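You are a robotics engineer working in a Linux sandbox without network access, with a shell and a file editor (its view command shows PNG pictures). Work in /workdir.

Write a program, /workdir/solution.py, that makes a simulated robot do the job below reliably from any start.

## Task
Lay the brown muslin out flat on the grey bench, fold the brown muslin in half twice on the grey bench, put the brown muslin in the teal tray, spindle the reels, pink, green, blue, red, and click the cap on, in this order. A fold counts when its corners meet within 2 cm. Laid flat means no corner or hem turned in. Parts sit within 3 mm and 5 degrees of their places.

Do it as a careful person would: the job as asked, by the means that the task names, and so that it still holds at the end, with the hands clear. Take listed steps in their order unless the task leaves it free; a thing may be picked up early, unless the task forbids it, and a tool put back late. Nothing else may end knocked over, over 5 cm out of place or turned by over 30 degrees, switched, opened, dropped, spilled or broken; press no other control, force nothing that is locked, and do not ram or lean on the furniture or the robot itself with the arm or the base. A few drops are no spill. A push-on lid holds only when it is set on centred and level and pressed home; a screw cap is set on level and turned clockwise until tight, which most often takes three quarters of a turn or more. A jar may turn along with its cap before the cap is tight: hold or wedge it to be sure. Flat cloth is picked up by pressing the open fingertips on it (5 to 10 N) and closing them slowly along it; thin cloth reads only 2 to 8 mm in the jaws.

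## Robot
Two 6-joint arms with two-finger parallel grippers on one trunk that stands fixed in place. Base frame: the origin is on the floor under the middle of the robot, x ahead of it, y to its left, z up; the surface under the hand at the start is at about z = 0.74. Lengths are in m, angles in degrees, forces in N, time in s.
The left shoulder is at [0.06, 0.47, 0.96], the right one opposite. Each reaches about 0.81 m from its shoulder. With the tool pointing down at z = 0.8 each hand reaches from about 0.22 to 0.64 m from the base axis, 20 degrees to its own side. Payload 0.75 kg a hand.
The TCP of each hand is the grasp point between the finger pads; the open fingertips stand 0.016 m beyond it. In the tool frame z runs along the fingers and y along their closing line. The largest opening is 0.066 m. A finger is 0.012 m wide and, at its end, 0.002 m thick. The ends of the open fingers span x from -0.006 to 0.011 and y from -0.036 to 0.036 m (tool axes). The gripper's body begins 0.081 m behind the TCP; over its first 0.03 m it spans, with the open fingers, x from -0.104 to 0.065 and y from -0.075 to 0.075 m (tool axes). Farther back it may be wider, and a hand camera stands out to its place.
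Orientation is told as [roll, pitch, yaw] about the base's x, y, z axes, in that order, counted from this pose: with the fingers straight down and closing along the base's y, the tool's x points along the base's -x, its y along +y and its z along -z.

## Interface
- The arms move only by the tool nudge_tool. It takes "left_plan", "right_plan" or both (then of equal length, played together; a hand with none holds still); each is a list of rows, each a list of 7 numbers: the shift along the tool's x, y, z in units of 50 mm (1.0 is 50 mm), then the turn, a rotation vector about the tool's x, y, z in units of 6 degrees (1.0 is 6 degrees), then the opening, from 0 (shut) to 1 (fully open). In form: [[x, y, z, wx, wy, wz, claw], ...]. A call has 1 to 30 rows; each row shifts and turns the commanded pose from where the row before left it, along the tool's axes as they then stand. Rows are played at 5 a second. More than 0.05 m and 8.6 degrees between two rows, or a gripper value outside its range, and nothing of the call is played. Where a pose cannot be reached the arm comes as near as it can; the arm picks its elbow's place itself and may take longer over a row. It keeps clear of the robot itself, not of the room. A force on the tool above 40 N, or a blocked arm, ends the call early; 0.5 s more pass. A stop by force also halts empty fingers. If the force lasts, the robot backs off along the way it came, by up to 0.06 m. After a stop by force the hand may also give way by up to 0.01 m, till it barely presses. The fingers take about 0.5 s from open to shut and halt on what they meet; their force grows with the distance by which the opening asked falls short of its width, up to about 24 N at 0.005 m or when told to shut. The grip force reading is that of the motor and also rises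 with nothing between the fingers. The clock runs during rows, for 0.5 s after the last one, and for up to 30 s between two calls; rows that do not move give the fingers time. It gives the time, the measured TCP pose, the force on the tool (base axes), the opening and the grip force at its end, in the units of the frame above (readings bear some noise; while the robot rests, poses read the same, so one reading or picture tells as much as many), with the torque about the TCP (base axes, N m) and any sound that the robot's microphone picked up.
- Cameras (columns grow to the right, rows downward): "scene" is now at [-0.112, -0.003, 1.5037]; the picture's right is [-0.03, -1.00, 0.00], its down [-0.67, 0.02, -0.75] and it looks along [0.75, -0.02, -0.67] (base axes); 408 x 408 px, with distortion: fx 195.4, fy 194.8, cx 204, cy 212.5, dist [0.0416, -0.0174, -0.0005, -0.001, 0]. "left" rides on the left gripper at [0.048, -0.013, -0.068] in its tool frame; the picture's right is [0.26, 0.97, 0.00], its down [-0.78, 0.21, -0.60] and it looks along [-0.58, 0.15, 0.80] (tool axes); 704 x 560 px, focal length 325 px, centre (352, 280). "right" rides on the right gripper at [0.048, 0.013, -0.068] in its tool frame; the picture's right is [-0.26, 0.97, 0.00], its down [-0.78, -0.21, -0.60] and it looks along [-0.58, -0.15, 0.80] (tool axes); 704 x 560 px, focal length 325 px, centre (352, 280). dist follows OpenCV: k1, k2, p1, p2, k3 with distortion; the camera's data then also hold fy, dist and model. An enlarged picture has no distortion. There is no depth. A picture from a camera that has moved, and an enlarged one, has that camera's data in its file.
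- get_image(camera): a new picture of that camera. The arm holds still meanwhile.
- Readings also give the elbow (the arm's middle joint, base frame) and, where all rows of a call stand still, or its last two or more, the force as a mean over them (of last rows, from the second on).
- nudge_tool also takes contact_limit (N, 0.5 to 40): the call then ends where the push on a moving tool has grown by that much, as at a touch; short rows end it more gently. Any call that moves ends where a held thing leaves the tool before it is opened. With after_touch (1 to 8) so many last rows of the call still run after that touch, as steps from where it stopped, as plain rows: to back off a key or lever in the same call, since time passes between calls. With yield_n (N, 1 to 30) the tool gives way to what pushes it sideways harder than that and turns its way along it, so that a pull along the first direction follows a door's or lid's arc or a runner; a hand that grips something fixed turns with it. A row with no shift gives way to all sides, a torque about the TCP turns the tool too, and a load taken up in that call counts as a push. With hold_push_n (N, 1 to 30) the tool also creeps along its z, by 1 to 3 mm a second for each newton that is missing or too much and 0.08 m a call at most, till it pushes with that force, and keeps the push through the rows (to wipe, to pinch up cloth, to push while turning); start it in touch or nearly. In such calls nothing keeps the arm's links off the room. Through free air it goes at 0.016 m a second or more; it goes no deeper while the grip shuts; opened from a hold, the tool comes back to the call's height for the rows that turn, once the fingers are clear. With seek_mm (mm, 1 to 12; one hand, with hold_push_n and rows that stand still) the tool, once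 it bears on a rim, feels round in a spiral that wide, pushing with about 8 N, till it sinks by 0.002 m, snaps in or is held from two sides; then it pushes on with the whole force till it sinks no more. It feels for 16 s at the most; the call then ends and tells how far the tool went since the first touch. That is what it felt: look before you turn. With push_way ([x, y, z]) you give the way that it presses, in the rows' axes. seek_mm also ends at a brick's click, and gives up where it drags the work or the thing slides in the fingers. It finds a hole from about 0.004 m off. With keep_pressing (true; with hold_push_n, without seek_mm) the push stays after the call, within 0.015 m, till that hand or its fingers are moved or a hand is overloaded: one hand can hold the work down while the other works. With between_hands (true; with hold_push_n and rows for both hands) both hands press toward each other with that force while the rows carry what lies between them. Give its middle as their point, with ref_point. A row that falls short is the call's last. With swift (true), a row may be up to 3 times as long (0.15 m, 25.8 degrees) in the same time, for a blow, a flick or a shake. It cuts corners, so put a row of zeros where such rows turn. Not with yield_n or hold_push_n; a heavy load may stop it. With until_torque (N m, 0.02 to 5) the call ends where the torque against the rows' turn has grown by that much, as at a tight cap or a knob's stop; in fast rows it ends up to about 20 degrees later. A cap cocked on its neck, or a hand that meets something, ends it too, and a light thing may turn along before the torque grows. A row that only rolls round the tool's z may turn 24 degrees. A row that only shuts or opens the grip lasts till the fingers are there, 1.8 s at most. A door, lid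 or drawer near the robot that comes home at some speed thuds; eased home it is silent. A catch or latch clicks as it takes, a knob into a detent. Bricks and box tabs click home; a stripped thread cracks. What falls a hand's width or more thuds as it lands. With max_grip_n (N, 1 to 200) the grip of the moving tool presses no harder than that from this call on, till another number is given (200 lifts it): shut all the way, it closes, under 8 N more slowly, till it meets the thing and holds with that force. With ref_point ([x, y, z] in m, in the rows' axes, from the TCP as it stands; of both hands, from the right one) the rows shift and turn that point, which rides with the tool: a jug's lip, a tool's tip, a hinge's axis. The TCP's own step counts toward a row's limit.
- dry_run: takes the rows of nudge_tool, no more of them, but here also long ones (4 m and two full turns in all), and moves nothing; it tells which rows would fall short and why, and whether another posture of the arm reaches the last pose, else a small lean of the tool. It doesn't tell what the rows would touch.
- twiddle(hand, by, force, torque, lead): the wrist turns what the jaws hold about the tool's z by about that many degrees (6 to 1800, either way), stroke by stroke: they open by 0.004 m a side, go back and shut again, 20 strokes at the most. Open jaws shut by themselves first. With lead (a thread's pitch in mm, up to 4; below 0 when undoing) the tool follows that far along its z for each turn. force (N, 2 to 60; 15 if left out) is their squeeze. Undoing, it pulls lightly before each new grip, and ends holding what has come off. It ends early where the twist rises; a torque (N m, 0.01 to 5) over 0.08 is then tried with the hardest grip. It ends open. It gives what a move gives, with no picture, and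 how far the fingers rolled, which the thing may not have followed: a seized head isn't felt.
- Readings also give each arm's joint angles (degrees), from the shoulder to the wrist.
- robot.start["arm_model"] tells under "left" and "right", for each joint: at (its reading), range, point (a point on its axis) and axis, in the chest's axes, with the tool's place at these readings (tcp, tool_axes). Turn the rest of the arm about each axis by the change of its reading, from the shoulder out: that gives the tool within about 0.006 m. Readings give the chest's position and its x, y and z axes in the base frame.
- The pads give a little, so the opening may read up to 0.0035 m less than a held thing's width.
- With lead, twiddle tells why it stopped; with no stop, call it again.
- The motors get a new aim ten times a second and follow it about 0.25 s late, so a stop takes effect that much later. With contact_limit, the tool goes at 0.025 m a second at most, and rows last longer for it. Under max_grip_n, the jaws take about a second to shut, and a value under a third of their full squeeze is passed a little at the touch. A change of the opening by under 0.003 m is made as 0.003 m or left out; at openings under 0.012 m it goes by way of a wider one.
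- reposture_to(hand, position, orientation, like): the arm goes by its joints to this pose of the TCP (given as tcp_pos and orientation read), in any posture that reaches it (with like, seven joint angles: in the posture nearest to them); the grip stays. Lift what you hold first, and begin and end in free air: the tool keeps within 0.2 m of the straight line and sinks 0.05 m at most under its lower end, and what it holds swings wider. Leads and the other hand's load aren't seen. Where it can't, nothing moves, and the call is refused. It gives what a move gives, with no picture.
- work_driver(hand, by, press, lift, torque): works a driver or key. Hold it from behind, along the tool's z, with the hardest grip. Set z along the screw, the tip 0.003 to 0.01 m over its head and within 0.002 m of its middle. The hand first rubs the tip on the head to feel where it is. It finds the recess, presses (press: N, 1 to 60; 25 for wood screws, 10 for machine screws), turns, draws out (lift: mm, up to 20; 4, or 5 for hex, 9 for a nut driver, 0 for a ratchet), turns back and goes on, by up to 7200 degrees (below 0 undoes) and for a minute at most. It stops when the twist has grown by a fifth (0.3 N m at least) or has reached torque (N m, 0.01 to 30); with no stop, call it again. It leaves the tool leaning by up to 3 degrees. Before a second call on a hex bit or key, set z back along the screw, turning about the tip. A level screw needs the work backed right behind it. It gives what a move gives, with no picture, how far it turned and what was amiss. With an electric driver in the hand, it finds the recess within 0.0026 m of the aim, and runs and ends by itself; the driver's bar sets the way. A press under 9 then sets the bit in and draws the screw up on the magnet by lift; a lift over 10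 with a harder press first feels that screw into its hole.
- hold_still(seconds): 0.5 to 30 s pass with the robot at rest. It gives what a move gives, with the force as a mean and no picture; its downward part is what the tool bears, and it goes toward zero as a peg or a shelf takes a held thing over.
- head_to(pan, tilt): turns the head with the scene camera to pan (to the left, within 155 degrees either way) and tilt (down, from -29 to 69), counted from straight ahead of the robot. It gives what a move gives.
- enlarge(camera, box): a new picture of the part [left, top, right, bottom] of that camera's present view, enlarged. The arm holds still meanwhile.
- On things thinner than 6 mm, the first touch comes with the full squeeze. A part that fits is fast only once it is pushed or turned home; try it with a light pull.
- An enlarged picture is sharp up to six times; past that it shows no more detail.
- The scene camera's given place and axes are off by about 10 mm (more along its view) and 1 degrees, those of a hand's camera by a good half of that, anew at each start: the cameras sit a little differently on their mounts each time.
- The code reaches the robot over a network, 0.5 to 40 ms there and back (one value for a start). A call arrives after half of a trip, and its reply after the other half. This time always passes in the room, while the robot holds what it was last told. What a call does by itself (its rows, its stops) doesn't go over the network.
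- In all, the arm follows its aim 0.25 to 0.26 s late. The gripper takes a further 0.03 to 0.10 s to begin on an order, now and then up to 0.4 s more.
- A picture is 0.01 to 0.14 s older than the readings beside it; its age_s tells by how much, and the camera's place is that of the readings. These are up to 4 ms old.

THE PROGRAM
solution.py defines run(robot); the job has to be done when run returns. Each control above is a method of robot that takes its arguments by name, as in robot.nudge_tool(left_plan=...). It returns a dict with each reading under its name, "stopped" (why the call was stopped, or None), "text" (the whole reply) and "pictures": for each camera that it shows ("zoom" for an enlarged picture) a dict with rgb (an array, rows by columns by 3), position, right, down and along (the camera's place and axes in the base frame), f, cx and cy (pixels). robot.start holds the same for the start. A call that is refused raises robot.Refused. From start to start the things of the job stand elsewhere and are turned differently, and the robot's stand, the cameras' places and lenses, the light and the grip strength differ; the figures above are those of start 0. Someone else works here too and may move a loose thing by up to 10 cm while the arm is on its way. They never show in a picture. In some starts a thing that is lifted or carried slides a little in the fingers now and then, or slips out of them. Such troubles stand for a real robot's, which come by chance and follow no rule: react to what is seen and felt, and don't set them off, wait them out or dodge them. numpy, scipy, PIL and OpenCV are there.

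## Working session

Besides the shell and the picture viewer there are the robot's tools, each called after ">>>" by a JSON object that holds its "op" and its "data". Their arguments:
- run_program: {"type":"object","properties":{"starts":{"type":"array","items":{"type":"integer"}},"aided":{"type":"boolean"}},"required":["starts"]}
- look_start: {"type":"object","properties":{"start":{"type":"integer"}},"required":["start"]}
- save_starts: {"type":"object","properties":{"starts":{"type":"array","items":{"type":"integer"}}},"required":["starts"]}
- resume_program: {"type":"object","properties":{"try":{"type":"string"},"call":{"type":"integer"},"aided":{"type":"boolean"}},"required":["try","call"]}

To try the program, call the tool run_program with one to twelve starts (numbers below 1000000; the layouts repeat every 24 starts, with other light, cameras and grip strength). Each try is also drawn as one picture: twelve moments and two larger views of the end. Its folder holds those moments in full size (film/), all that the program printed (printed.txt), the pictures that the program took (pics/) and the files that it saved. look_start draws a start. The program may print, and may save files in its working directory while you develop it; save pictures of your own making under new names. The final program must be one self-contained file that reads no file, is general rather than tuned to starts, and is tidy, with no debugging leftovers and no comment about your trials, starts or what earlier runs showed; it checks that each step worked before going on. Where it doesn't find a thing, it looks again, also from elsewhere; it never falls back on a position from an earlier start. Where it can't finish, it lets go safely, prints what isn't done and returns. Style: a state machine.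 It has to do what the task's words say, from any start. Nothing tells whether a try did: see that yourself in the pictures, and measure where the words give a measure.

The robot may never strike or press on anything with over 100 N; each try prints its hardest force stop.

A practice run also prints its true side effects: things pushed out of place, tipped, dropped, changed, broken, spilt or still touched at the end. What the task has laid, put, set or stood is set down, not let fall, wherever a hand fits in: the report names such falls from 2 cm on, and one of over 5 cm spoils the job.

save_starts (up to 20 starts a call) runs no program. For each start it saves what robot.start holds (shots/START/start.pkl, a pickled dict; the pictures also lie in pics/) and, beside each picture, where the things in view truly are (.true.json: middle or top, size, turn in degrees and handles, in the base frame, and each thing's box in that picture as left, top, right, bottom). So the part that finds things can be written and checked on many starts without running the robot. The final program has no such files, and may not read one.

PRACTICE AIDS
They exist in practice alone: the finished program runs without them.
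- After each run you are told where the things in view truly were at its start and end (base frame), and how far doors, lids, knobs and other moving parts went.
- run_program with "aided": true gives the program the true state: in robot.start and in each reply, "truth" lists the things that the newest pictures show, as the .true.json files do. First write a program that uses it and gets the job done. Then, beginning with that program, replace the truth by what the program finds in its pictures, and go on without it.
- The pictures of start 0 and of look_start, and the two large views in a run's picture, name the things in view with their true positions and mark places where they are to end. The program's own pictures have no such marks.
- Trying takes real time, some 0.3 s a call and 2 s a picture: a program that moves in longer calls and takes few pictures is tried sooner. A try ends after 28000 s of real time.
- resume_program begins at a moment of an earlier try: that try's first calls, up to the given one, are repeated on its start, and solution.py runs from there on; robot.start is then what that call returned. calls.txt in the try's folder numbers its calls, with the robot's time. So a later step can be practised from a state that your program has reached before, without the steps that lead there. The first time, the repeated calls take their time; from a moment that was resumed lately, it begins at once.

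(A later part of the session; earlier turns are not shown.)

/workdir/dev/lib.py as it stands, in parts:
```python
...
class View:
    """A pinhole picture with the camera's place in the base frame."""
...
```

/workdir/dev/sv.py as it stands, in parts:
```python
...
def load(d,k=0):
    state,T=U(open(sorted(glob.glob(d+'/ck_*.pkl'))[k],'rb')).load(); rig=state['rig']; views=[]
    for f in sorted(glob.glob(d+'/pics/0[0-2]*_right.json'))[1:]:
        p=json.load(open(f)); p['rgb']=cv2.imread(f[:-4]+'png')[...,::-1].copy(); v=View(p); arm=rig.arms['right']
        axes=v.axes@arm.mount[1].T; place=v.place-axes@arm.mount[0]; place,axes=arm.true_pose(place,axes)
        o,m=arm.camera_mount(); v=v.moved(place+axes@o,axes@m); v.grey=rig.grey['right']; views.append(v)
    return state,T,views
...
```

```bash
cd /workdir && for s in 24 25; do echo "--- $s"; sed 's/ time_s:.*//' runs/114_start$s/log.txt | grep -v checkpoint | sed 's/; the commanded pose.*//' | cut -c1-170; done
```

```text
--- 24
{'left': 0.9073724007561437, 'right': 0.8827067669172932, 'scene': 0.8258426966292135} [ 0.46644904 -0.27261717 -0.40714668] [0.50363673 0.27696639 5.37117794] [ 0.278342
   tip [0.5541, -0.2492, 0.8504] 0.6
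   lie [0.4252, -0.3328, 0.7604] [-0.03, 0.0, 1.0] 0.92 0.92
  pick pink yaw 21 lean 1 True
   hover [0.6, 0.2, -0.1] 0.96
   gripped [62 t90.9] right tip[0.4256, -0.3341, 0.7581] lean1 F[-2.1, -0.2, 0.8] w0.0546
   in hand [2.0, -0.2, 12.6] [-0.0, -0.001, -1.0] 0.8 was [2.7, 0.0, 12.7]
   over [0.9, -0.2, 2.5]
   entered -5.9 [71 t100.3] right tip[0.5544, -0.2494, 0.8531] lean1 F[2.8, 0.2, 1.7] w0.0546
   in hand [1.9, -0.2, 12.5] [0.026, -0.003, -1.0] 0.76 was [2.0, -0.2, 12.6]
   STOP 76 stopped in row 1 (right hand): the force on the tool passed its limit at 44 N (the readings are from after the stop)
TROUBLE thread_reel the hand was stopped with the pink part
   set down pink lean -1 [78 t112.1] right tip[0.4585, -0.4354, 0.7479] lean2 F[0.2, 0.6, 3.8] w0.0546
   tip [0.5565, -0.249, 0.8604] 0.68
   lie [0.4583, -0.4354, 0.7514] [-0.01, -0.0, 1.0] 0.97 0.92
  pick pink yaw 5 lean 1 True
   hover [1.2, 0.0, -1.4] 0.75
   gripped [97 t138.3] right tip[0.4586, -0.4352, 0.7485] lean1 F[-1.0, 0.3, 5.1] w0.0546
   in hand [3.1, -0.2, 12.8] [0.01, 0.003, -1.0] 0.88 was [2.5, -0.0, 13.4]
   over [-0.8, -0.7, -0.9]
   entered -8.3 [106 t148.0] right tip[0.5559, -0.249, 0.8609] lean0 F[-0.7, 0.0, 0.9] w0.0546
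   in hand [3.9, -0.1, 12.0] [-0.008, -0.002, -1.0] 0.85 was [3.1, -0.2, 12.8]
   seated 2.9 [113 t154.5] right tip[0.5581, -0.2482, 0.7713] lean1 F[-11.5, -3.4, 20.6] w0.0546
   tip [0.5573, -0.2488, 0.8601] 0.62
   threaded pink [0.8, 0.7, 3.6] 1.0 0.91
   lie [0.3566, -0.1562, 0.7561] [-0.0, 0.2, 0.98] 0.95 0.95
  pick green yaw 47 lean 11 True
   hover [-0.1, -0.2, 0.7] 0.98
   gripped [132 t177.1] right tip[0.3563, -0.1558, 0.7554] lean11 F[0.9, 0.2, -0.1] w0.0504
   in hand [3.3, -0.1, 12.4] [-0.005, 0.001, -1.0] 0.96 was [3.9, -0.0, 13.8]
   over [0.5, 0.8, 2.4]
   entered 1.2 [141 t187.3] right tip[0.5604, -0.248, 0.8696] lean1 F[0.5, 0.2, 14.4] w0.0504
   felt -66.1 [142 t196.4] right tip[0.5607, -0.2483, 0.8023] lean2 F[-3.8, -1.9, 2.6] w0.0504
   in hand [3.2, -0.1, 12.5] [-0.017, -0.001, -1.0] 0.81 was [3.3, -0.1, 12.4]
   seated 3.1 [149 t201.1] right tip[0.5595, -0.248, 0.7937] lean2 F[5.6, 1.4, 17.9] w0.0504
   tip [0.5594, -0.2488, 0.8616] 0.79
   threaded green [2.5, 0.6, 3.6] 2.1 0.93
   lie [0.4582, -0.2239, 0.7609] [-0.04, -0.02, 1.0] 0.97 0.95
  pick blue yaw 47 lean 2 True
   hover [0.4, 0.3, -1.1] 0.97
   gripped [166 t220.0] right tip[0.4586, -0.2237, 0.7571] lean2 F[-2.1, -0.9, 1.2] w0.0456
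   in hand [2.5, -0.2, 11.1] [-0.031, -0.012, -0.999] 0.91 was [3.3, -0.0, 12.3]
   over [-0.6, -0.1, -0.3]
   entered -7.5 [173 t227.9] right tip[0.5588, -0.2494, 0.8612] lean2 F[1.1, 0.8, 1.8] w0.0456
   in hand [2.7, -0.2, 10.9] [-0.035, -0.013, -0.999] 0.88 was [2.5, -0.2, 11.1]
   seated 1.9 [176 t230.7] right tip[0.559, -0.2491, 0.8144] lean2 F[0.5, 0.2, 12.5] w0.0456
   tip [0.5604, -0.2486, 0.861] 0.82
   threaded blue [1.1, -0.3, 2.8] 1.6 0.88
   lie [0.3027, -0.3205, 0.7565] [-0.26, 0.0, 0.97] 0.98 0.92
  pick red yaw 31 lean 15 True
   hover [0.4, 0.4, -0.0] 0.96
   gripped [191 t250.2] right tip[0.3042, -0.3195, 0.7542] lean15 F[-3.5, -1.4, 2.7] w0.0426
   in hand [4.2, -0.1, 12.4] [-0.005, -0.002, -1.0] 0.98 was [4.1, -0.0, 12.6]
   over [-0.1, -0.2, 2.5]
   entered 0.1 [200 t259.8] right tip[0.5643, -0.2482, 0.8695] lean1 F[0.1, -1.0, 14.5] w0.0426
   STOP 201 stopped in row 4 (right hand): it sank and bears again, or is held from two sides
   felt -31.1 [201 t264.5] right tip[0.5641, -0.2468, 0.8383] lean3 F[-1.7, -1.6, 5.1] w0.0426
   in hand [4.2, -0.2, 12.5] [-0.041, -0.001, -0.999] 0.91 was [4.2, -0.1, 12.4]
   seated 2.0 [208 t269.1] right tip[0.5622, -0.2479, 0.8375] lean2 F[-6.0, -2.7, 10.6] w0.0426
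   tip [0.5618, -0.2487, 0.861] 0.65
   threaded red [0.3, -0.0, 3.2] 0.6 0.89
   lie [0.6356, -0.2896, 0.7492] [0.03, 0.0, 1.0] 1.0 0.9
  pick cap yaw 62 lean 37 False
   hover [0.0, 0.1, 0.1] 0.96
   gripped [233 t295.5] right tip[0.6346, -0.2862, 0.7478] lean37 F[5.8, 1.7, 2.5] w0.0207
   set down cap lean 36 [237 t303.7] right tip[0.3957, -0.1205, 0.7474] lean36 F[-6.1, -3.8, 7.1] w0.0207
   lie [0.3979, -0.122, 0.7487] [0.03, -0.01, 1.0] 1.0 0.91
  pick cap yaw 46 lean 2 True
   hover [0.4, -0.1, -0.0] 0.98
   gripped [251 t323.7] right tip[0.3978, -0.1253, 0.7431] lean2 F[-0.4, 0.1, 3.6] w0.0207
   in hand [9.4, 1.4, -0.7] [0.193, -0.002, -0.981] 0.46 was [0.9, 0.0, 9.4]
   REACH right -8.9 [0.571, -0.246, 0.871]
   REACH right -8.9 [0.571, -0.246, 0.871]
   REACH right -8.9 [0.571, -0.246, 0.871]
   REACH right -8.9 [0.571, -0.246, 0.871]
   REACH right -8.9 [0.571, -0.246, 0.871]
   over [-2.6, -0.6, -7.0]
   felt 1.9 [260 t350.0] right tip[0.5659, -0.2469, 0.8548] lean11 F[-2.8, -2.7, 7.3] w0.0195
   in hand [13.1, 1.7, -10.1] [0.348, 0.0, -0.938] 0.6 was [9.4, 1.4, -0.7]
   cap bottom 11.8
   REACH right -8.9 [0.572, -0.244, 0.879]
   STOP 264 stopped in row 4 (right hand): the force on the tool passed its limit at 40 N (the readings are from after the stop)
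TROUBLE check_cap a hand did not get to its goal (stopped in row 4 (right hand): the force on the tool passed its limit at 40 N (the readings are from after the stop)
--- 25
   REACH left -1.3 [0.519, 0.061, 0.938]
{'left': 0.833976833976834, 'right': 0.8535825545171339, 'scene': 0.7966101694915254} [ 0.46616762 -0.27081183 -0.25834888] [ 0.50323651  0.2934018  -0.96761027] [ 0.2769
   tip [0.5566, -0.2467, 0.8601] 0.54
   lie [0.4677, -0.3427, 0.7604] [-0.01, 0.0, 1.0] 0.94 0.95
  pick pink yaw 2 lean 1 True
   hover [0.1, 0.2, -0.9] 1.0
   gripped [60 t90.5] right tip[0.4679, -0.3422, 0.7574] lean1 F[0.7, -1.0, 6.4] w0.053
   in hand [3.6, -0.0, 12.1] [-0.015, -0.007, -1.0] 1.0 was [3.5, -0.0, 12.9]
   over [0.0, -0.5, 0.4]
   entered -3.5 [69 t99.9] right tip[0.5577, -0.2464, 0.8648] lean1 F[0.3, 1.1, 1.1] w0.053
   felt -88.3 [70 t112.5] right tip[0.558, -0.2458, 0.7799] lean1 F[-2.8, -1.2, 2.1] w0.053
   in hand [2.7, -0.6, 12.3] [-0.054, -0.047, -0.997] 0.5 was [3.6, -0.0, 12.1]
   seated 2.9 [77 t117.0] right tip[0.5586, -0.2454, 0.7713] lean5 F[-0.3, -0.4, 20.5] w0.053
   tip [0.5587, -0.2454, 0.8595] 0.74
   threaded pink [2.1, 1.3, 2.7] 1.5 0.84
   lie [0.3509, -0.1954, 0.7601] [-0.02, -0.0, 1.0] 0.96 0.94
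  pick green yaw 43 lean 1 True
   hover [-0.7, 0.2, 0.7] 0.99
   gripped [95 t137.8] right tip[0.3508, -0.1955, 0.7596] lean1 F[0.2, 0.7, 2.4] w0.051
   in hand [4.2, -0.0, 13.2] [-0.015, -0.01, -1.0] 0.98 was [3.7, 0.0, 13.8]
   over [0.7, 0.3, 2.7]
   entered 1.4 [104 t147.4] right tip[0.5628, -0.2437, 0.8701] lean2 F[-0.9, -0.3, 15.0] w0.051
   felt -74.0 [105 t158.9] right tip[0.5629, -0.241, 0.7947] lean4 F[-5.3, -2.9, 4.1] w0.0508
   in hand [4.4, -0.0, 13.2] [-0.044, -0.012, -0.999] 0.85 was [4.2, -0.0, 13.2]
   seated 3.2 [112 t163.8] right tip[0.5612, -0.2421, 0.7939] lean3 F[7.6, 5.8, 15.9] w0.0508
   tip [0.5628, -0.2413, 0.8578] 0.64
   threaded green [3.8, 2.6, 2.6] 3.6 0.67
   lie [0.299, -0.3166, 0.7581] [-0.25, 0.0, 0.97] 0.9 0.94
  pick blue yaw 32 lean 14 True
   hover [-0.1, 1.1, -0.8] 0.97
   gripped [128 t183.6] right tip[0.2995, -0.3148, 0.7562] lean14 F[-4.2, -2.5, 4.6] w0.0468
   in hand [4.1, -0.0, 12.9] [-0.014, -0.009, -1.0] 0.97 was [4.1, -0.0, 13.9]
   over [-0.7, 1.4, 0.4]
   entered 2.4 [137 t192.8] right tip[0.5657, -0.2382, 0.8691] lean2 F[-2.2, -1.0, 16.5] w0.0468
   STOP 138 stopped in row 4 (right hand): it sank and bears again, or is held from two sides
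   felt -50.7 [138 t201.5] right tip[0.5638, -0.2417, 0.816] lean6 F[-0.6, -0.5, 4.7] w0.0468
   in hand [4.4, -0.0, 12.7] [-0.074, -0.003, -0.997] 0.89 was [4.1, -0.0, 12.9]
   seated 4.3 [145 t206.7] right tip[0.5659, -0.2405, 0.8148] lean5 F[-15.7, -9.1, 23.2] w0.0468
   tip [0.5667, -0.2409, 0.8565] 0.69
   threaded blue [2.5, -0.1, 4.1] 4.2 0.59
   lie [0.3781, -0.3848, 0.759] [-0.0, 0.04, 1.0] 0.64 0.9
  pick red yaw 15 lean 2 True
   hover [-0.3, 1.8, -2.2] 0.61
   gripped [161 t225.7] right tip[0.3779, -0.3832, 0.7541] lean2 F[0.0, 0.4, 2.6] w0.0451
   in hand [2.6, 0.3, 15.1] [0.182, -0.049, -0.982] 0.48 was [3.5, 0.0, 12.3]
   REACH right -8.9 [0.571, -0.238, 0.886]
   REACH right -8.9 [0.571, -0.238, 0.886]
   REACH right -8.9 [0.571, -0.238, 0.886]
   REACH right -8.9 [0.571, -0.238, 0.886]
   REACH right -8.9 [0.571, -0.238, 0.886]
   over [-1.5, 1.1, -1.8]
   REACH right -6.2 [0.57, -0.237, 0.882]
   entered 18.3 [170 t235.5] right tip[0.5723, -0.2365, 0.886] lean7 F[3.3, 2.3, 20.6] w0.0417
   felt 3.3 [171 t252.2] right tip[0.5657, -0.2431, 0.8711] lean11 F[-2.8, -0.5, 2.4] w0.0416
   REACH right -8.9 [0.571, -0.238, 0.898]
   REACH right -8.9 [0.571, -0.238, 0.898]
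   in hand [1.6, 0.1, 9.6] [0.043, -0.039, -0.998] 0.45 was [2.6, 0.3, 15.1]
   over [-1.2, 1.4, -3.3]
   entered -0.2 [180 t260.1] right tip[0.5679, -0.2405, 0.862] lean3 F[-4.0, -0.3, 12.2] w0.0416
   felt -1.4 [181 t276.8] right tip[0.5685, -0.2444, 0.8607] lean3 F[1.1, 2.5, 10.8] w0.0416
   in hand [1.4, -0.3, 10.2] [0.041, -0.02, -0.999] 0.43 was [1.6, 0.1, 9.6]
   over [-0.5, 0.2, -1.2]
   entered -2.6 [190 t283.8] right tip[0.5665, -0.2421, 0.8601] lean2 F[0.1, -0.2, 10.3] w0.0416
   felt -2.7 [191 t300.6] right tip[0.5687, -0.2418, 0.86] lean3 F[-2.1, -1.6, 4.4] w0.0416
TROUBLE thread_reel the reel does not go on the rod
   STOP 195 stopped in row 1 (right hand): the force on the tool passed its limit at 40 N (the readings are from after the stop)
```

```bash
cd /workdir && for s in 26 27 31; do echo "--- $s"; sed 's/ time_s:.*//' runs/114_start$s/log.txt | grep -v checkpoint | grep -vE "lie |hover|gripped" | sed 's/; the commanded pose.*//' | cut -c1-150; done
```

```text
--- 26
{'left': 0.9240506329113924, 'right': 0.9115755627009646, 'scene': 0.8404907975460123} [ 0.42382042 -0.21671142  0.31715458] [ 0.3962398   0.29431605 
   tip [0.5109, -0.1922, 0.8557] 0.5
  pick pink yaw 20 lean 5 True
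   in hand [5.2, -0.0, 11.9] [0.029, -0.086, -0.996] 0.95 was [6.6, -0.0, 13.7]
   over [0.9, 0.1, 2.5]
   entered -8.6 [69 t97.8] right tip[0.5142, -0.1906, 0.8549] lean5 F[0.7, 0.4, 1.3] w0.0557
   in hand [5.4, 0.0, 11.6] [0.037, -0.095, -0.995] 0.89 was [5.2, -0.0, 11.9]
   STOP 74 stopped in row 1 (right hand): the force on the tool passed its limit at 44 N (the readings are from after the stop)
TROUBLE thread_reel the hand was stopped with the pink part
   set down pink lean -2 [76 t109.6] right tip[0.4125, -0.3746, 0.7508] lean2 F[0.7, 0.2, 1.6] w0.0555
   tip [0.5149, -0.1905, 0.8599] 0.64
  pick pink yaw 15 lean 1 True
   in hand [4.2, -0.1, 13.8] [-0.004, 0.007, -1.0] 0.97 was [4.8, 0.0, 14.5]
   over [1.8, 0.3, 5.2]
   entered 1.8 [104 t144.6] right tip[0.5176, -0.1894, 0.8715] lean1 F[-0.7, -0.6, 16.4] w0.0548
   felt -83.4 [105 t153.5] right tip[0.5153, -0.1893, 0.7864] lean4 F[-3.6, -1.4, 2.5] w0.0547
   in hand [4.4, -0.1, 13.5] [-0.013, 0.009, -1.0] 0.89 was [4.2, -0.1, 13.8]
   seated 3.0 [112 t158.0] right tip[0.5178, -0.1889, 0.7724] lean1 F[-13.0, -7.0, 30.5] w0.0548
   tip [0.5176, -0.1894, 0.8593] 0.65
   threaded pink [2.7, 0.9, 3.7] 2.3 0.92
  pick green yaw 58 lean 14 True
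   in hand [2.6, -0.2, 13.2] [-0.007, 0.02, -1.0] 0.98 was [2.3, 0.0, 13.6]
   over [-0.1, -0.9, 1.7]
   entered -6.5 [138 t187.5] right tip[0.5169, -0.1894, 0.862] lean2 F[0.6, -0.1, 1.1] w0.05
   in hand [2.7, -0.2, 13.1] [-0.059, 0.022, -0.998] 0.82 was [2.6, -0.2, 13.2]
   seated 3.6 [145 t193.7] right tip[0.5186, -0.1882, 0.794] lean4 F[-9.8, -5.1, 27.1] w0.0499
   tip [0.519, -0.1886, 0.8593] 0.78
   threaded green [1.4, 0.9, 3.9] 2.2 0.94
  pick blue yaw 54 lean 2 True
   in hand [4.6, -0.1, 13.2] [-0.029, -0.011, -1.0] 0.95 was [6.0, 0.0, 13.5]
   over [1.4, 0.9, 2.0]
   entered 1.6 [173 t222.7] right tip[0.5223, -0.186, 0.8701] lean3 F[-1.4, -1.5, 14.3] w0.0456
   felt -45.5 [174 t234.0] right tip[0.5193, -0.1875, 0.823] lean2 F[-1.6, -2.3, 6.3] w0.0456
   in hand [5.1, -0.0, 12.6] [-0.087, -0.004, -0.996] 0.82 was [4.6, -0.1, 13.2]
   seated 4.4 [181 t238.8] right tip[0.5216, -0.186, 0.8165] lean6 F[-13.2, -7.0, 26.9] w0.0456
   tip [0.5204, -0.187, 0.8586] 0.72
   threaded blue [1.6, 1.8, 3.3] 2.6 0.85
  pick red yaw 43 lean 0 True
   in hand [4.3, -0.2, 13.1] [0.008, 0.006, -1.0] 0.94 was [4.4, -0.0, 13.2]
   over [-1.6, -2.0, -4.0]
   entered -11.3 [206 t266.4] right tip[0.5194, -0.1879, 0.8564] lean1 F[-3.4, -1.6, 1.2] w0.0421
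   in hand [4.2, -0.1, 13.3] [0.016, 0.005, -1.0] 0.88 was [4.3, -0.2, 13.1]
   seated 4.0 [213 t271.7] right tip[0.5224, -0.1859, 0.8379] lean1 F[-13.0, -6.9, 23.6] w0.0419
   tip [0.5221, -0.1861, 0.8575] 0.6
   threaded red [0.7, 0.2, 2.5] 1.6 0.79
  pick cap yaw -63 lean 10 False
TROUBLE put_cap_on the fingers missed the cap part
TROUBLE put_cap_on the cap part is not in sight
TROUBLE put_cap_on the cap part is not in sight
TROUBLE put_cap_on the cap part is not in sight
--- 27
{'left': 0.9026717557251909, 'right': 0.9436392914653784, 'scene': 0.8273809523809523} [ 0.42105042 -0.22437854 -0.60491252] [  0.43534933   0.3076265
   tip [0.5073, -0.2017, 0.8564] 0.6
  pick pink yaw 81 lean 2 True
   in hand [2.5, -0.3, 13.0] [0.009, -0.02, -1.0] 0.77 was [2.7, -0.0, 12.4]
   over [0.5, -0.0, 0.6]
   entered -3.6 [67 t97.9] right tip[0.506, -0.2032, 0.8618] lean1 F[-5.9, -4.2, 18.0] w0.0547
   STOP 68 stopped in row 4 (right hand): it sank and bears again, or is held from two sides
   felt -13.4 [68 t111.7] right tip[0.5015, -0.2148, 0.852] lean3 F[-4.4, -3.1, 0.1] w0.0533
   in hand [-1.6, -2.4, 11.7] [0.266, -0.012, -0.964] 0.4 was [2.5, -0.3, 13.0]
TROUBLE thread_reel the pink part does not sit in the jaws
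   set down pink lean -15 [76 t122.7] right tip[0.3476, -0.0319, 0.7451] lean15 F[0.7, 0.4, -2.4] w0.053
   tip [0.5125, -0.1976, 0.8497] 0.39
   tip [0.5173, -0.1953, 0.8482] 0.6
  pick pink yaw 56 lean 2 True
   in hand [2.4, -0.1, 14.6] [-0.009, -0.012, -1.0] 0.89 was [4.6, 0.0, 16.0]
   over [0.8, -0.1, 0.8]
   entered -7.2 [113 t164.8] right tip[0.5177, -0.1956, 0.8516] lean1 F[1.5, 0.3, 0.9] w0.053
   in hand [0.6, -0.7, 15.1] [-0.06, -0.03, -0.998] 0.74 was [2.4, -0.1, 14.6]
   STOP 120 stopped in row 1 (right hand): the force on the tool passed its limit at 40 N (the readings are from after the stop)
TROUBLE thread_reel the hand was stopped with the pink part
   set down pink lean 3 [123 t178.5] right tip[0.351, -0.0332, 0.7504] lean4 F[-1.7, -2.9, 1.1] w0.053
   tip [0.5183, -0.1947, 0.851] 0.68
  pick pink yaw 56 lean 1 True
   in hand [4.1, -0.2, 15.2] [0.002, -0.01, -1.0] 0.85 was [5.1, 0.0, 15.2]
   over [0.9, 0.1, -0.3]
   entered -5.7 [155 t215.5] right tip[0.5197, -0.1941, 0.8564] lean1 F[3.9, 2.0, 2.0] w0.053
   in hand [2.3, -0.9, 14.9] [-0.123, -0.051, -0.991] 0.69 was [4.1, -0.2, 15.2]
   STOP 162 stopped in row 1 (right hand): the force on the tool passed its limit at 43 N (the readings are from after the stop)
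TROUBLE thread_reel the hand was stopped with the pink part
   set down pink lean 7 [165 t229.5] right tip[0.3528, -0.0329, 0.7509] lean7 F[-3.8, -4.0, 0.8] w0.0535
   tip [0.5194, -0.1941, 0.8613] 0.81
  pick pink yaw 57 lean 1 True
   in hand [3.0, -0.4, 14.0] [-0.009, 0.0, -1.0] 0.84 was [4.0, -0.0, 13.4]
   over [0.0, -0.3, -0.6]
   entered -6.0 [196 t266.5] right tip[0.5198, -0.1936, 0.8653] lean1 F[0.4, 1.0, 1.0] w0.053
   in hand [2.6, -0.2, 13.4] [-0.074, 0.001, -0.997] 0.8 was [3.0, -0.4, 14.0]
   seated 2.3 [203 t273.1] right tip[0.5208, -0.1934, 0.7729] lean4 F[-1.2, -0.6, 9.7] w0.053
   tip [0.5196, -0.1944, 0.8614] 0.75
   threaded pink [0.3, -0.2, 4.0] 1.4 0.9
  pick green yaw 49 lean 2 True
   in hand [4.6, -0.1, 13.0] [-0.035, -0.002, -0.999] 0.94 was [3.9, 0.0, 14.4]
   over [0.4, -0.1, -0.1]
   entered -6.8 [230 t303.7] right tip[0.5208, -0.193, 0.8637] lean2 F[1.0, 0.4, 1.3] w0.0506
   in hand [4.3, -0.2, 13.3] [-0.026, -0.003, -1.0] 0.91 was [4.6, -0.1, 13.0]
   seated 2.0 [237 t310.1] right tip[0.5213, -0.1933, 0.7947] lean2 F[-1.0, -0.1, 10.8] w0.0506
   tip [0.5182, -0.1946, 0.8628] 0.79
   threaded green [0.1, 0.4, 4.1] 2.4 0.9
  pick blue yaw 48 lean 14 True
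   in hand [3.3, -0.1, 11.1] [-0.001, 0.023, -1.0] 0.94 was [4.1, 0.0, 12.6]
   over [-0.4, -0.4, -0.1]
   entered -9.7 [264 t340.4] right tip[0.5186, -0.1943, 0.8602] lean1 F[1.5, -0.2, 0.5] w0.0468
   in hand [3.5, -0.1, 10.9] [-0.007, 0.028, -1.0] 0.89 was [3.3, -0.1, 11.1]
   seated 1.2 [267 t342.8] right tip[0.5187, -0.1944, 0.8149] lean2 F[1.5, 0.7, 6.5] w0.0468
   tip [0.5195, -0.1946, 0.8614] 0.78
   threaded blue [0.4, -0.2, 2.0] 1.7 0.81
  pick red yaw 22 lean 13 True
   in hand [2.1, -0.1, 12.7] [0.078, -0.058, -0.995] 0.93 was [2.7, 0.0, 12.5]
   over [0.7, -0.9, -0.9]
   entered -5.6 [294 t372.7] right tip[0.5192, -0.1948, 0.8646] lean5 F[0.4, 0.6, 1.5] w0.042
   in hand [1.9, -0.1, 12.8] [0.079, -0.061, -0.995] 0.91 was [2.1, -0.1, 12.7]
   seated 1.8 [301 t378.2] right tip[0.5188, -0.1953, 0.838] lean6 F[-2.2, -2.1, 8.6] w0.042
   tip [0.52, -0.1943, 0.8613] 0.75
   threaded red [-0.3, 0.0, 3.5] 0.7 0.92
  pick cap yaw 21 lean 18 False
   set down cap lean 21 [326 t408.9] right tip[0.3588, -0.0781, 0.7462] lean21 F[-3.1, -6.8, 7.6] w0.0204
  pick cap yaw 53 lean 0 True
   in hand [4.4, 0.2, 7.6] [0.153, 0.013, -0.988] 0.81 was [2.3, 0.0, 9.7]
   over [-1.0, -1.1, -0.9]
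   STOP 350 stopped in row 4 (right hand): it sank and bears again, or is held from two sides
   felt -8.7 [350 t442.1] right tip[0.5194, -0.1938, 0.8536] lean9 F[3.2, 1.6, 5.4] w0.0204
   in hand [5.2, -0.1, 5.2] [0.207, 0.018, -0.978] 0.83 was [4.4, 0.2, 7.6]
   cap bottom -6.2
--- 31
   REACH left -1.7 [0.521, 0.073, 0.935]
{'left': 0.8906560636182903, 'right': 0.9377289377289377, 'scene': 0.7705882352941177} [ 0.47244218 -0.27111473 -0.01448365] [ 0.47861238  0.27740267 
   tip [0.5606, -0.2466, 0.8571] 0.6
  pick pink yaw 17 lean 1 True
   in hand [2.8, -0.1, 12.7] [-0.02, 0.002, -1.0] 0.98 was [2.5, 0.0, 12.9]
   over [0.3, 0.6, 0.3]
   entered -10.2 [65 t95.4] right tip[0.5613, -0.2467, 0.8556] lean2 F[1.7, 0.7, 0.8] w0.0547
   in hand [2.0, -0.7, 13.4] [-0.013, -0.029, -0.999] 0.69 was [2.8, -0.1, 12.7]
   seated 4.3 [72 t101.7] right tip[0.5627, -0.2466, 0.7708] lean2 F[6.8, 0.7, 22.7] w0.055
   STOP 73 stopped in row 2 (right hand): the force on the tool passed its limit at 40 N (the readings are from after the stop)
   tip [0.5634, -0.246, 0.86] 0.69
   threaded pink [3.1, 0.4, 6.3] 2.2 0.94
  pick pink yaw 24 lean 5 True
   in hand [3.2, 0.0, 12.9] [0.066, -0.053, -0.996] 0.86 was [3.1, 0.0, 12.5]
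   over [-1.7, 2.1, -1.1]
   entered 0.6 [101 t131.8] right tip[0.5622, -0.2435, 0.8695] lean4 F[-3.2, -0.6, 12.3] w0.0554
   felt -84.0 [102 t144.7] right tip[0.5613, -0.2464, 0.7849] lean1 F[1.9, -0.9, 2.9] w0.0554
   in hand [2.4, -0.2, 12.4] [0.031, -0.051, -0.998] 0.68 was [3.2, 0.0, 12.9]
   seated 3.4 [109 t149.3] right tip[0.5639, -0.2459, 0.7717] lean3 F[-11.0, -5.9, 26.9] w0.0552
   tip [0.5641, -0.2457, 0.8598] 0.72
   threaded pink [0.9, 0.5, 3.4] 1.2 0.92
  pick green yaw 50 lean 11 True
   in hand [4.8, -0.2, 11.8] [0.005, 0.041, -0.999] 0.94 was [3.3, 0.0, 12.1]
   over [0.1, 0.9, 0.8]
   entered 1.1 [137 t180.4] right tip[0.5677, -0.243, 0.8687] lean3 F[-5.5, -1.6, 10.5] w0.0508
   felt -68.8 [138 t190.9] right tip[0.5658, -0.2445, 0.7988] lean2 F[-1.7, -0.6, 0.5] w0.0508
   in hand [4.7, -0.2, 11.8] [0.019, 0.04, -0.999] 0.8 was [4.8, -0.2, 11.8]
   seated 2.8 [145 t195.4] right tip[0.5669, -0.2437, 0.7924] lean2 F[-2.3, -1.6, 19.9] w0.0506
   tip [0.5644, -0.2453, 0.8613] 0.76
   threaded green [1.4, 1.2, 4.0] 2.0 0.85
  pick blue yaw 15 lean 1 True
   in hand [1.7, -0.1, 12.7] [-0.014, 0.003, -1.0] 0.99 was [1.6, -0.0, 12.8]
   over [0.4, -0.2, -0.0]
   entered -7.9 [176 t227.1] right tip[0.5629, -0.2456, 0.8621] lean1 F[-1.4, -0.5, 1.9] w0.0455
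   in hand [1.9, -0.1, 12.5] [-0.017, 0.001, -1.0] 0.88 was [1.7, -0.1, 12.7]
   seated 1.8 [183 t232.8] right tip[0.564, -0.2451, 0.8155] lean1 F[-1.2, -0.6, 14.8] w0.0455
   tip [0.5656, -0.2453, 0.8602] 0.78
   threaded blue [1.1, 0.7, 1.8] 1.6 0.88
  pick red yaw 21 lean 3 True
   REACH right -8.9 [0.569, -0.244, 0.898]
   in hand [1.4, -0.2, 11.7] [0.228, -0.061, -0.972] 0.95 was [1.0, -0.0, 11.8]
   REACH right -8.9 [0.562, -0.246, 0.89]
   REACH right -8.9 [0.569, -0.243, 0.886]
   REACH right -8.9 [0.569, -0.243, 0.886]
   REACH right -8.9 [0.569, -0.243, 0.886]
   REACH right -8.9 [0.569, -0.243, 0.886]
   over [-9.3, -4.3, 1.1]
   REACH right -8.9 [0.561, -0.247, 0.886]
   entered 2.3 [207 t259.3] right tip[0.5543, -0.2489, 0.8708] lean13 F[-1.0, -1.4, 0.7] w0.0435
   STOP 208 stopped in row 4 (right hand): it sank and bears again, or is held from two sides
   felt -7.4 [208 t275.3] right tip[0.558, -0.2482, 0.861] lean12 F[5.1, 2.6, 4.3] w0.0428
   REACH right -8.9 [0.568, -0.243, 0.859]
   in hand [3.7, -0.5, 11.1] [0.207, -0.031, -0.978] 0.49 was [1.4, -0.2, 11.7]
   REACH right -8.9 [0.565, -0.244, 0.867]
   REACH right -8.9 [0.571, -0.242, 0.847]
   REACH right -8.9 [0.571, -0.242, 0.847]
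   REACH right -8.9 [0.571, -0.242, 0.847]
   REACH right -8.9 [0.571, -0.242, 0.847]
   seated -2.1 [215 t281.4] right tip[0.5649, -0.2455, 0.8313] lean12 F[-3.3, -1.5, 9.5] w0.0421
   REACH right -8.9 [0.571, -0.244, 0.853]
   tip [0.5682, -0.2444, 0.8587] 0.65
   threaded red [2.3, 0.3, 1.7] 1.4 0.89
  pick cap yaw 54 lean 1 True
   STOP 233 stopped in row 1 (right hand): the force on the tool passed its limit at 45 N (the readings are from after the stop)
TROUBLE put_cap_on the fingers did not get round the cap part
  pick cap yaw 54 lean 1 True
   in hand [3.1, -0.1, 12.0] [0.012, -0.002, -1.0] 0.94 was [3.7, 0.0, 12.7]
   over [0.5, -0.1, -0.1]
   STOP 257 stopped in row 4 (right hand): it sank and bears again, or is held from two sides
   felt -12.4 [257 t334.0] right tip[0.576, -0.2386, 0.8518] lean1 F[1.9, 0.6, 4.9] w0.0193
   in hand [9.6, 0.4, -4.3] [-0.099, -0.009, -0.995] 0.62 was [3.1, -0.1, 12.0]
   cap bottom 3.7
```

View /workdir/runs/114_start26/film.png

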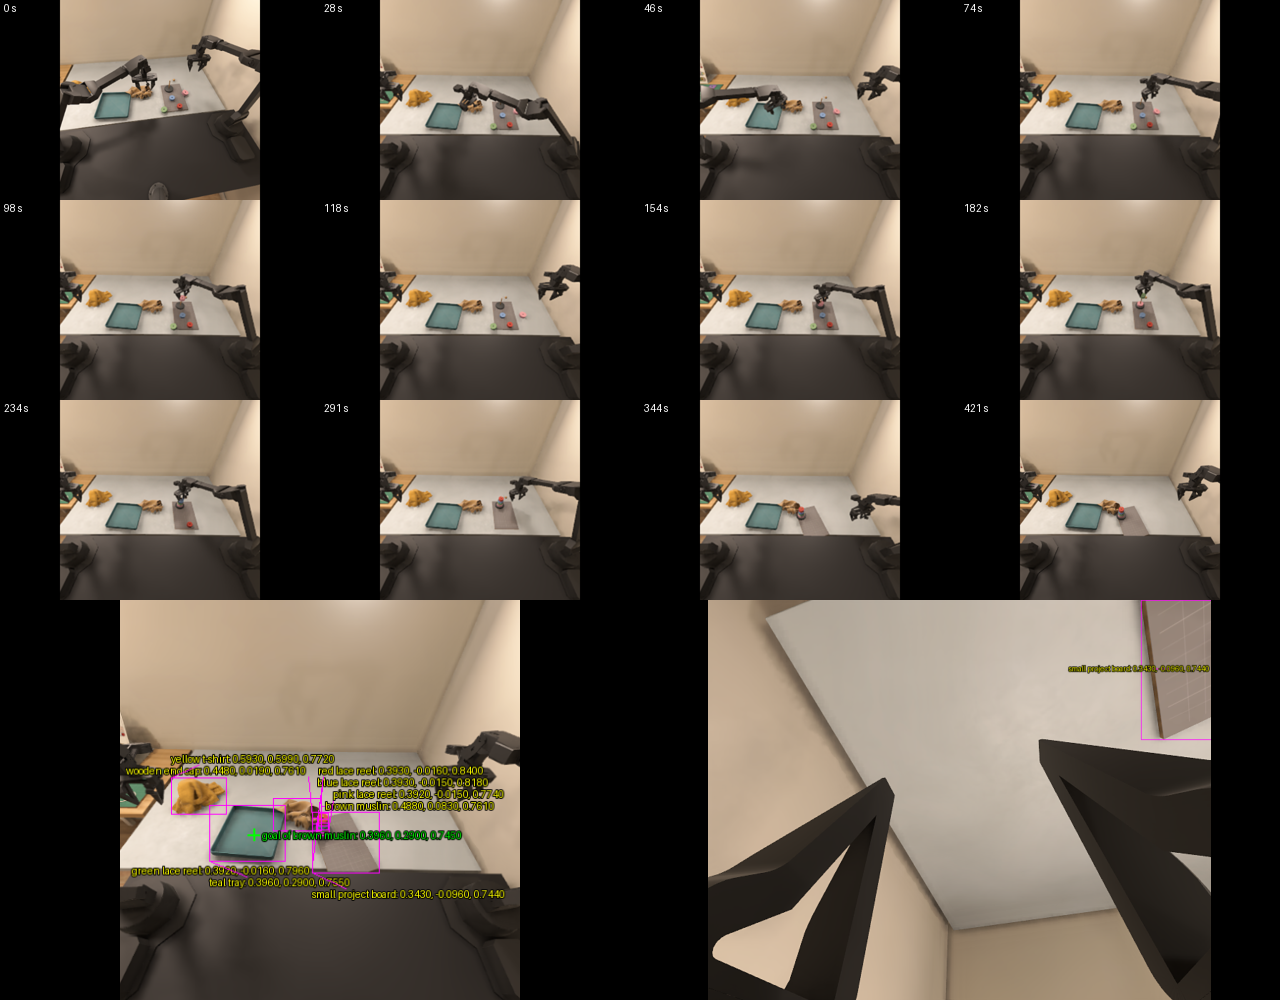

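```bash
cd /workdir && sed -n '/threaded red/,$p' runs/114_start26/log.txt | cut -c1-200; ls runs/114_start26/ | head -100 | tr '\n' ' '; sed -n '225,245p' runs/114_start26/calls.txt | cut -c1-200; python - <<'E'
import pickle,glob
for f in sorted(glob.glob('runs/114_start26/r2[1-9]*.pkl'))[:16]:
    D,T=pickle.load(open(f,'rb')); print(f[-8:], *[ (k[:6],T[k].get('centre')) for k in ('reel spindle','wooden end cap','small project board') if k in T])
print(T['reel spindle']); print(T['wooden end cap']); print(T['pink lace reel'])
E
```

```text
   threaded red [0.7, 0.2, 2.5] 1.6 0.79
== checkpoint 219 put_cap_on 276.1
   lie [0.629, -0.2645, 0.7509] [-0.41, 0.89, 0.2] 0.77 0.93
  pick cap yaw -63 lean 10 False
   hover [1.3, -0.3, -2.6] 0.65
   gripped [243 t304.2] right tip[0.631, -0.2645, 0.7431] lean10 F[-1.6, -0.7, 4.8] w0.0162
TROUBLE put_cap_on the fingers missed the cap part
== checkpoint 248 check_cap 315.1
== checkpoint 248 put_cap_on 315.1
TROUBLE put_cap_on the cap part is not in sight
== checkpoint 276 check_cap 350.4
== checkpoint 276 put_cap_on 350.4
TROUBLE put_cap_on the cap part is not in sight
== checkpoint 304 check_cap 385.8
== checkpoint 304 put_cap_on 385.8
TROUBLE put_cap_on the cap part is not in sight
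== checkpoint 332 check_cap 421.4
calls.txt ck.txt ck_0045_move_tray_aside.pkl ck_0049_thread_reel.pkl ck_0080_check_reel.pkl ck_0084_thread_reel.pkl ck_0114_check_reel.pkl ck_0118_thread_reel.pkl ck_0147_check_reel.pkl ck_0151_thread_reel.pkl ck_0183_check_reel.pkl ck_0187_thread_reel.pkl ck_0215_check_reel.pkl ck_0219_put_cap_on.pkl ck_0248_check_cap.pkl ck_0248_put_cap_on.pkl ck_0276_check_cap.pkl ck_0276_put_cap_on.pkl ck_0304_check_cap.pkl ck_0304_put_cap_on.pkl ck_0332_check_cap.pkl film film.png log.txt pics printed.txt r047.pkl r047.png r049.pkl r049.png r051.pkl r051.png r053.pkl r053.png r055.pkl r055.png r063.pkl r063.png r071.pkl r071.png r082.pkl r082.png r084.pkl r084.png r086.pkl r086.png r088.pkl r088.png r090.pkl r090.png r098.pkl r098.png r107.pkl r107.png r116.pkl r116.png r118.pkl r118.png r120.pkl r120.png r122.pkl r122.png r124.pkl r124.png r132.pkl r132.png r140.pkl r140.png r149.pkl r149.png r151.pkl r151.png r153.pkl r153.png r155.pkl r155.png r157.pkl r157.png r167.pkl r167.png r176.pkl r176.png r185.pkl r185.png r187.pkl r187.png r189.pkl r189.png r191.pkl r191.png r193.pkl r193.png r200.pkl r200.png r208.pkl r208.png r217.pkl r217.png r219.pkl r219.png 225 281.4 s get_image
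226 284.0 s nudge_tool
227 284.0 s get_image
228 285.4 s nudge_tool
229 285.4 s get_image
230 288.2 s nudge_tool
231 288.2 s get_image
232 291.4 s nudge_tool
233 291.4 s get_image
234 296.3 s nudge_tool
235 296.3 s get_image
236 297.1 s nudge_tool
237 297.8 s nudge_tool
238 299.3 s nudge_tool
239 300.1 s nudge_tool
240 300.8 s nudge_tool
241 301.5 s nudge_tool
242 302.2 s nudge_tool
243 304.2 s nudge_tool
244 307.3 s nudge_tool
245 309.5 s nudge_tool
r217.pkl ('reel s', [0.517, -0.191, 0.805]) ('wooden', [0.625, -0.27, 0.751]) ('small ', [0.423, -0.219, 0.744])
r219.pkl ('reel s', [0.517, -0.191, 0.805]) ('wooden', [0.625, -0.27, 0.751]) ('small ', [0.423, -0.219, 0.744])
r221.pkl ('reel s', [0.517, -0.191, 0.805]) ('wooden', [0.625, -0.27, 0.751]) ('small ', [0.423, -0.219, 0.744])
r223.pkl ('reel s', [0.517, -0.191, 0.805]) ('wooden', [0.625, -0.27, 0.751]) ('small ', [0.423, -0.219, 0.744])
r225.pkl ('reel s', [0.517, -0.191, 0.805]) ('wooden', [0.625, -0.27, 0.751]) ('small ', [0.423, -0.219, 0.744])
r227.pkl ('reel s', [0.517, -0.191, 0.805]) ('wooden', [0.625, -0.27, 0.751]) ('small ', [0.423, -0.219, 0.744])
r229.pkl ('reel s', [0.517, -0.191, 0.805]) ('wooden', [0.625, -0.27, 0.751]) ('small ', [0.423, -0.219, 0.744])
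r231.pkl ('reel s', [0.517, -0.191, 0.805]) ('wooden', [0.625, -0.27, 0.751]) ('small ', [0.423, -0.219, 0.744])
r233.pkl ('reel s', [0.517, -0.191, 0.805]) ('wooden', [0.625, -0.27, 0.751]) ('small ', [0.423, -0.219, 0.744])
r235.pkl ('reel s', [0.517, -0.191, 0.805]) ('wooden', [0.625, -0.27, 0.751]) ('small ', [0.423, -0.219, 0.744])
r250.pkl ('reel s', [0.393, -0.016, 0.805]) ('wooden', [0.448, 0.019, 0.761]) ('small ', [0.343, -0.096, 0.744])
r252.pkl ('reel s', [0.393, -0.016, 0.805]) ('wooden', [0.448, 0.019, 0.761]) ('small ', [0.343, -0.096, 0.744])
r254.pkl ('reel s', [0.393, -0.016, 0.805]) ('wooden', [0.448, 0.019, 0.761]) ('small ', [0.343, -0.096, 0.744])
r256.pkl ('reel s', [0.393, -0.016, 0.805]) ('wooden', [0.448, 0.019, 0.761]) ('small ', [0.343, -0.096, 0.744])
r258.pkl ('reel s', [0.393, -0.016, 0.805]) ('wooden', [0.448, 0.019, 0.761]) ('small ', [0.343, -0.096, 0.744])
r260.pkl ('reel s', [0.393, -0.016, 0.805]) ('wooden', [0.448, 0.019, 0.761]) ('small ', [0.343, -0.096, 0.744])
{'name': 'reel spindle', 'centre': [0.393, -0.016, 0.805], 'size': [0.084, 0.084, 0.112], 'yaw': -61.0, 'tilt': 0, 'foot_top_z': [0.749, 0.861]}
{'name': 'wooden end cap', 'centre': [0.448, 0.019, 0.761], 'size': [0.022, 0.022, 0.017], 'yaw': 106.0, 'tilt': 81, 'foot_top_z': [0.746, 0.777]}
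{'name': 'pink lace reel', 'centre': [0.392, -0.015, 0.774], 'size': [0.056, 0.056, 0.022], 'yaw': 4.0, 'tilt': 0, 'foot_top_z': [0.763, 0.785]}
```

```bash
cd /workdir && sed -n '244,250p' runs/114_start26/calls.txt; python - <<'E'
import pickle,glob,cv2,numpy as np
exec(open('dev/lib.py').read())
def ld(s,n):
    D,T=pickle.load(open(f'runs/114_start{s}/r{n}.pkl','rb')); v=View.__new__(View); v.__dict__=D; return v,T
for s in (24,25,26,27,31,36): print(s,[f[-7:-4] for f in sorted(glob.glob(f'runs/114_start{s}/r*.pkl'))])
E
./m 4 400 runs/114_start24/r047.png runs/114_start24/r049.png runs/114_start24/r073.png runs/114_start27/r047.png runs/114_start26/r235.png runs/114_start24/r254.png runs/114_start24/r261.png runs/114_start25/r164.png runs/114_start31/r251.png runs/114_start31/r258.png runs/114_start36/r282.png runs/114_start36/r284.png
```

```text
244 307.3 s nudge_tool
245 309.5 s nudge_tool
246 310.8 s nudge_tool
247 314.4 s nudge_tool
248 315.1 s nudge_tool
249 317.5 s nudge_tool
250 317.5 s get_image
24 ['047', '049', '051', '053', '055', '065', '073', '084', '086', '088', '090', '092', '100', '108', '117', '119', '121', '123', '125', '135', '144', '153', '155', '157', '159', '161', '169', '175', '180', '182', '184', '186', '188', '194', '203', '212', '214', '216', '218', '220', '222', '241', '243', '245', '254', '261', '268', '270']
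25 ['047', '049', '051', '053', '055', '063', '072', '081', '083', '085', '087', '089', '098', '107', '116', '118', '120', '122', '124', '131', '140', '149', '151', '153', '155', '157', '164', '174', '184']
26 ['047', '049', '051', '053', '055', '063', '071', '082', '084', '086', '088', '090', '098', '107', '116', '118', '120', '122', '124', '132', '140', '149', '151', '153', '155', '157', '167', '176', '185', '187', '189', '191', '193', '200', '208', '217', '219', '221', '223', '225', '227', '229', '231', '233', '235', '250', '252', '254', '256', '258', '260', '262', '264', '266', '268', '270', '272', '274', '278', '280', '282', '284', '286', '288', '290', '292', '294', '296', '298', '300', '302', '306', '308', '310', '312', '314', '316', '318', '320', '322', '324', '326', '328', '330']
27 ['047', '049', '051', '053', '055', '061', '070', '082', '084', '088', '090', '092', '094', '096', '107', '115', '129', '131', '133', '135', '137', '149', '157', '171', '173', '175', '177', '179', '190', '198', '207', '209', '211', '213', '215', '225', '232', '241', '243', '245', '247', '249', '261', '266', '271', '273', '275', '277', '279', '288', '296', '305', '307', '309', '311', '313', '315', '330', '332', '334', '344', '351']
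31 ['047', '049', '051', '053', '055', '063', '067', '076', '078', '080', '082', '084', '086', '095', '104', '113', '115', '117', '119', '121', '131', '140', '149', '151', '153', '155', '157', '170', '178', '187', '189', '191', '193', '195', '201', '210', '219', '221', '223', '225', '227', '229', '237', '239', '241', '254', '258', '262', '264']
36 ['047', '049', '051', '053', '055', '066', '075', '084', '086', '088', '090', '092', '101', '109', '118', '120', '122', '124', '126', '134', '138', '147', '149', '151', '153', '155', '167', '169', '171', '173', '175', '177', '186', '195', '204', '206', '208', '210', '212', '214', '228', '230', '232', '234', '237', '256', '258', '260', '271', '278', '282', '284']
```

```bash
cd /workdir && ./m 4 400 runs/114_start24/r047.png runs/114_start24/r049.png runs/114_start24/r073.png runs/114_start27/r047.png runs/114_start26/r235.png runs/114_start24/r254.png runs/114_start24/r261.png runs/114_start25/r164.png runs/114_start31/r254.png runs/114_start31/r258.png runs/114_start36/r282.png runs/114_start36/r284.png
```

```text
(no output)
```

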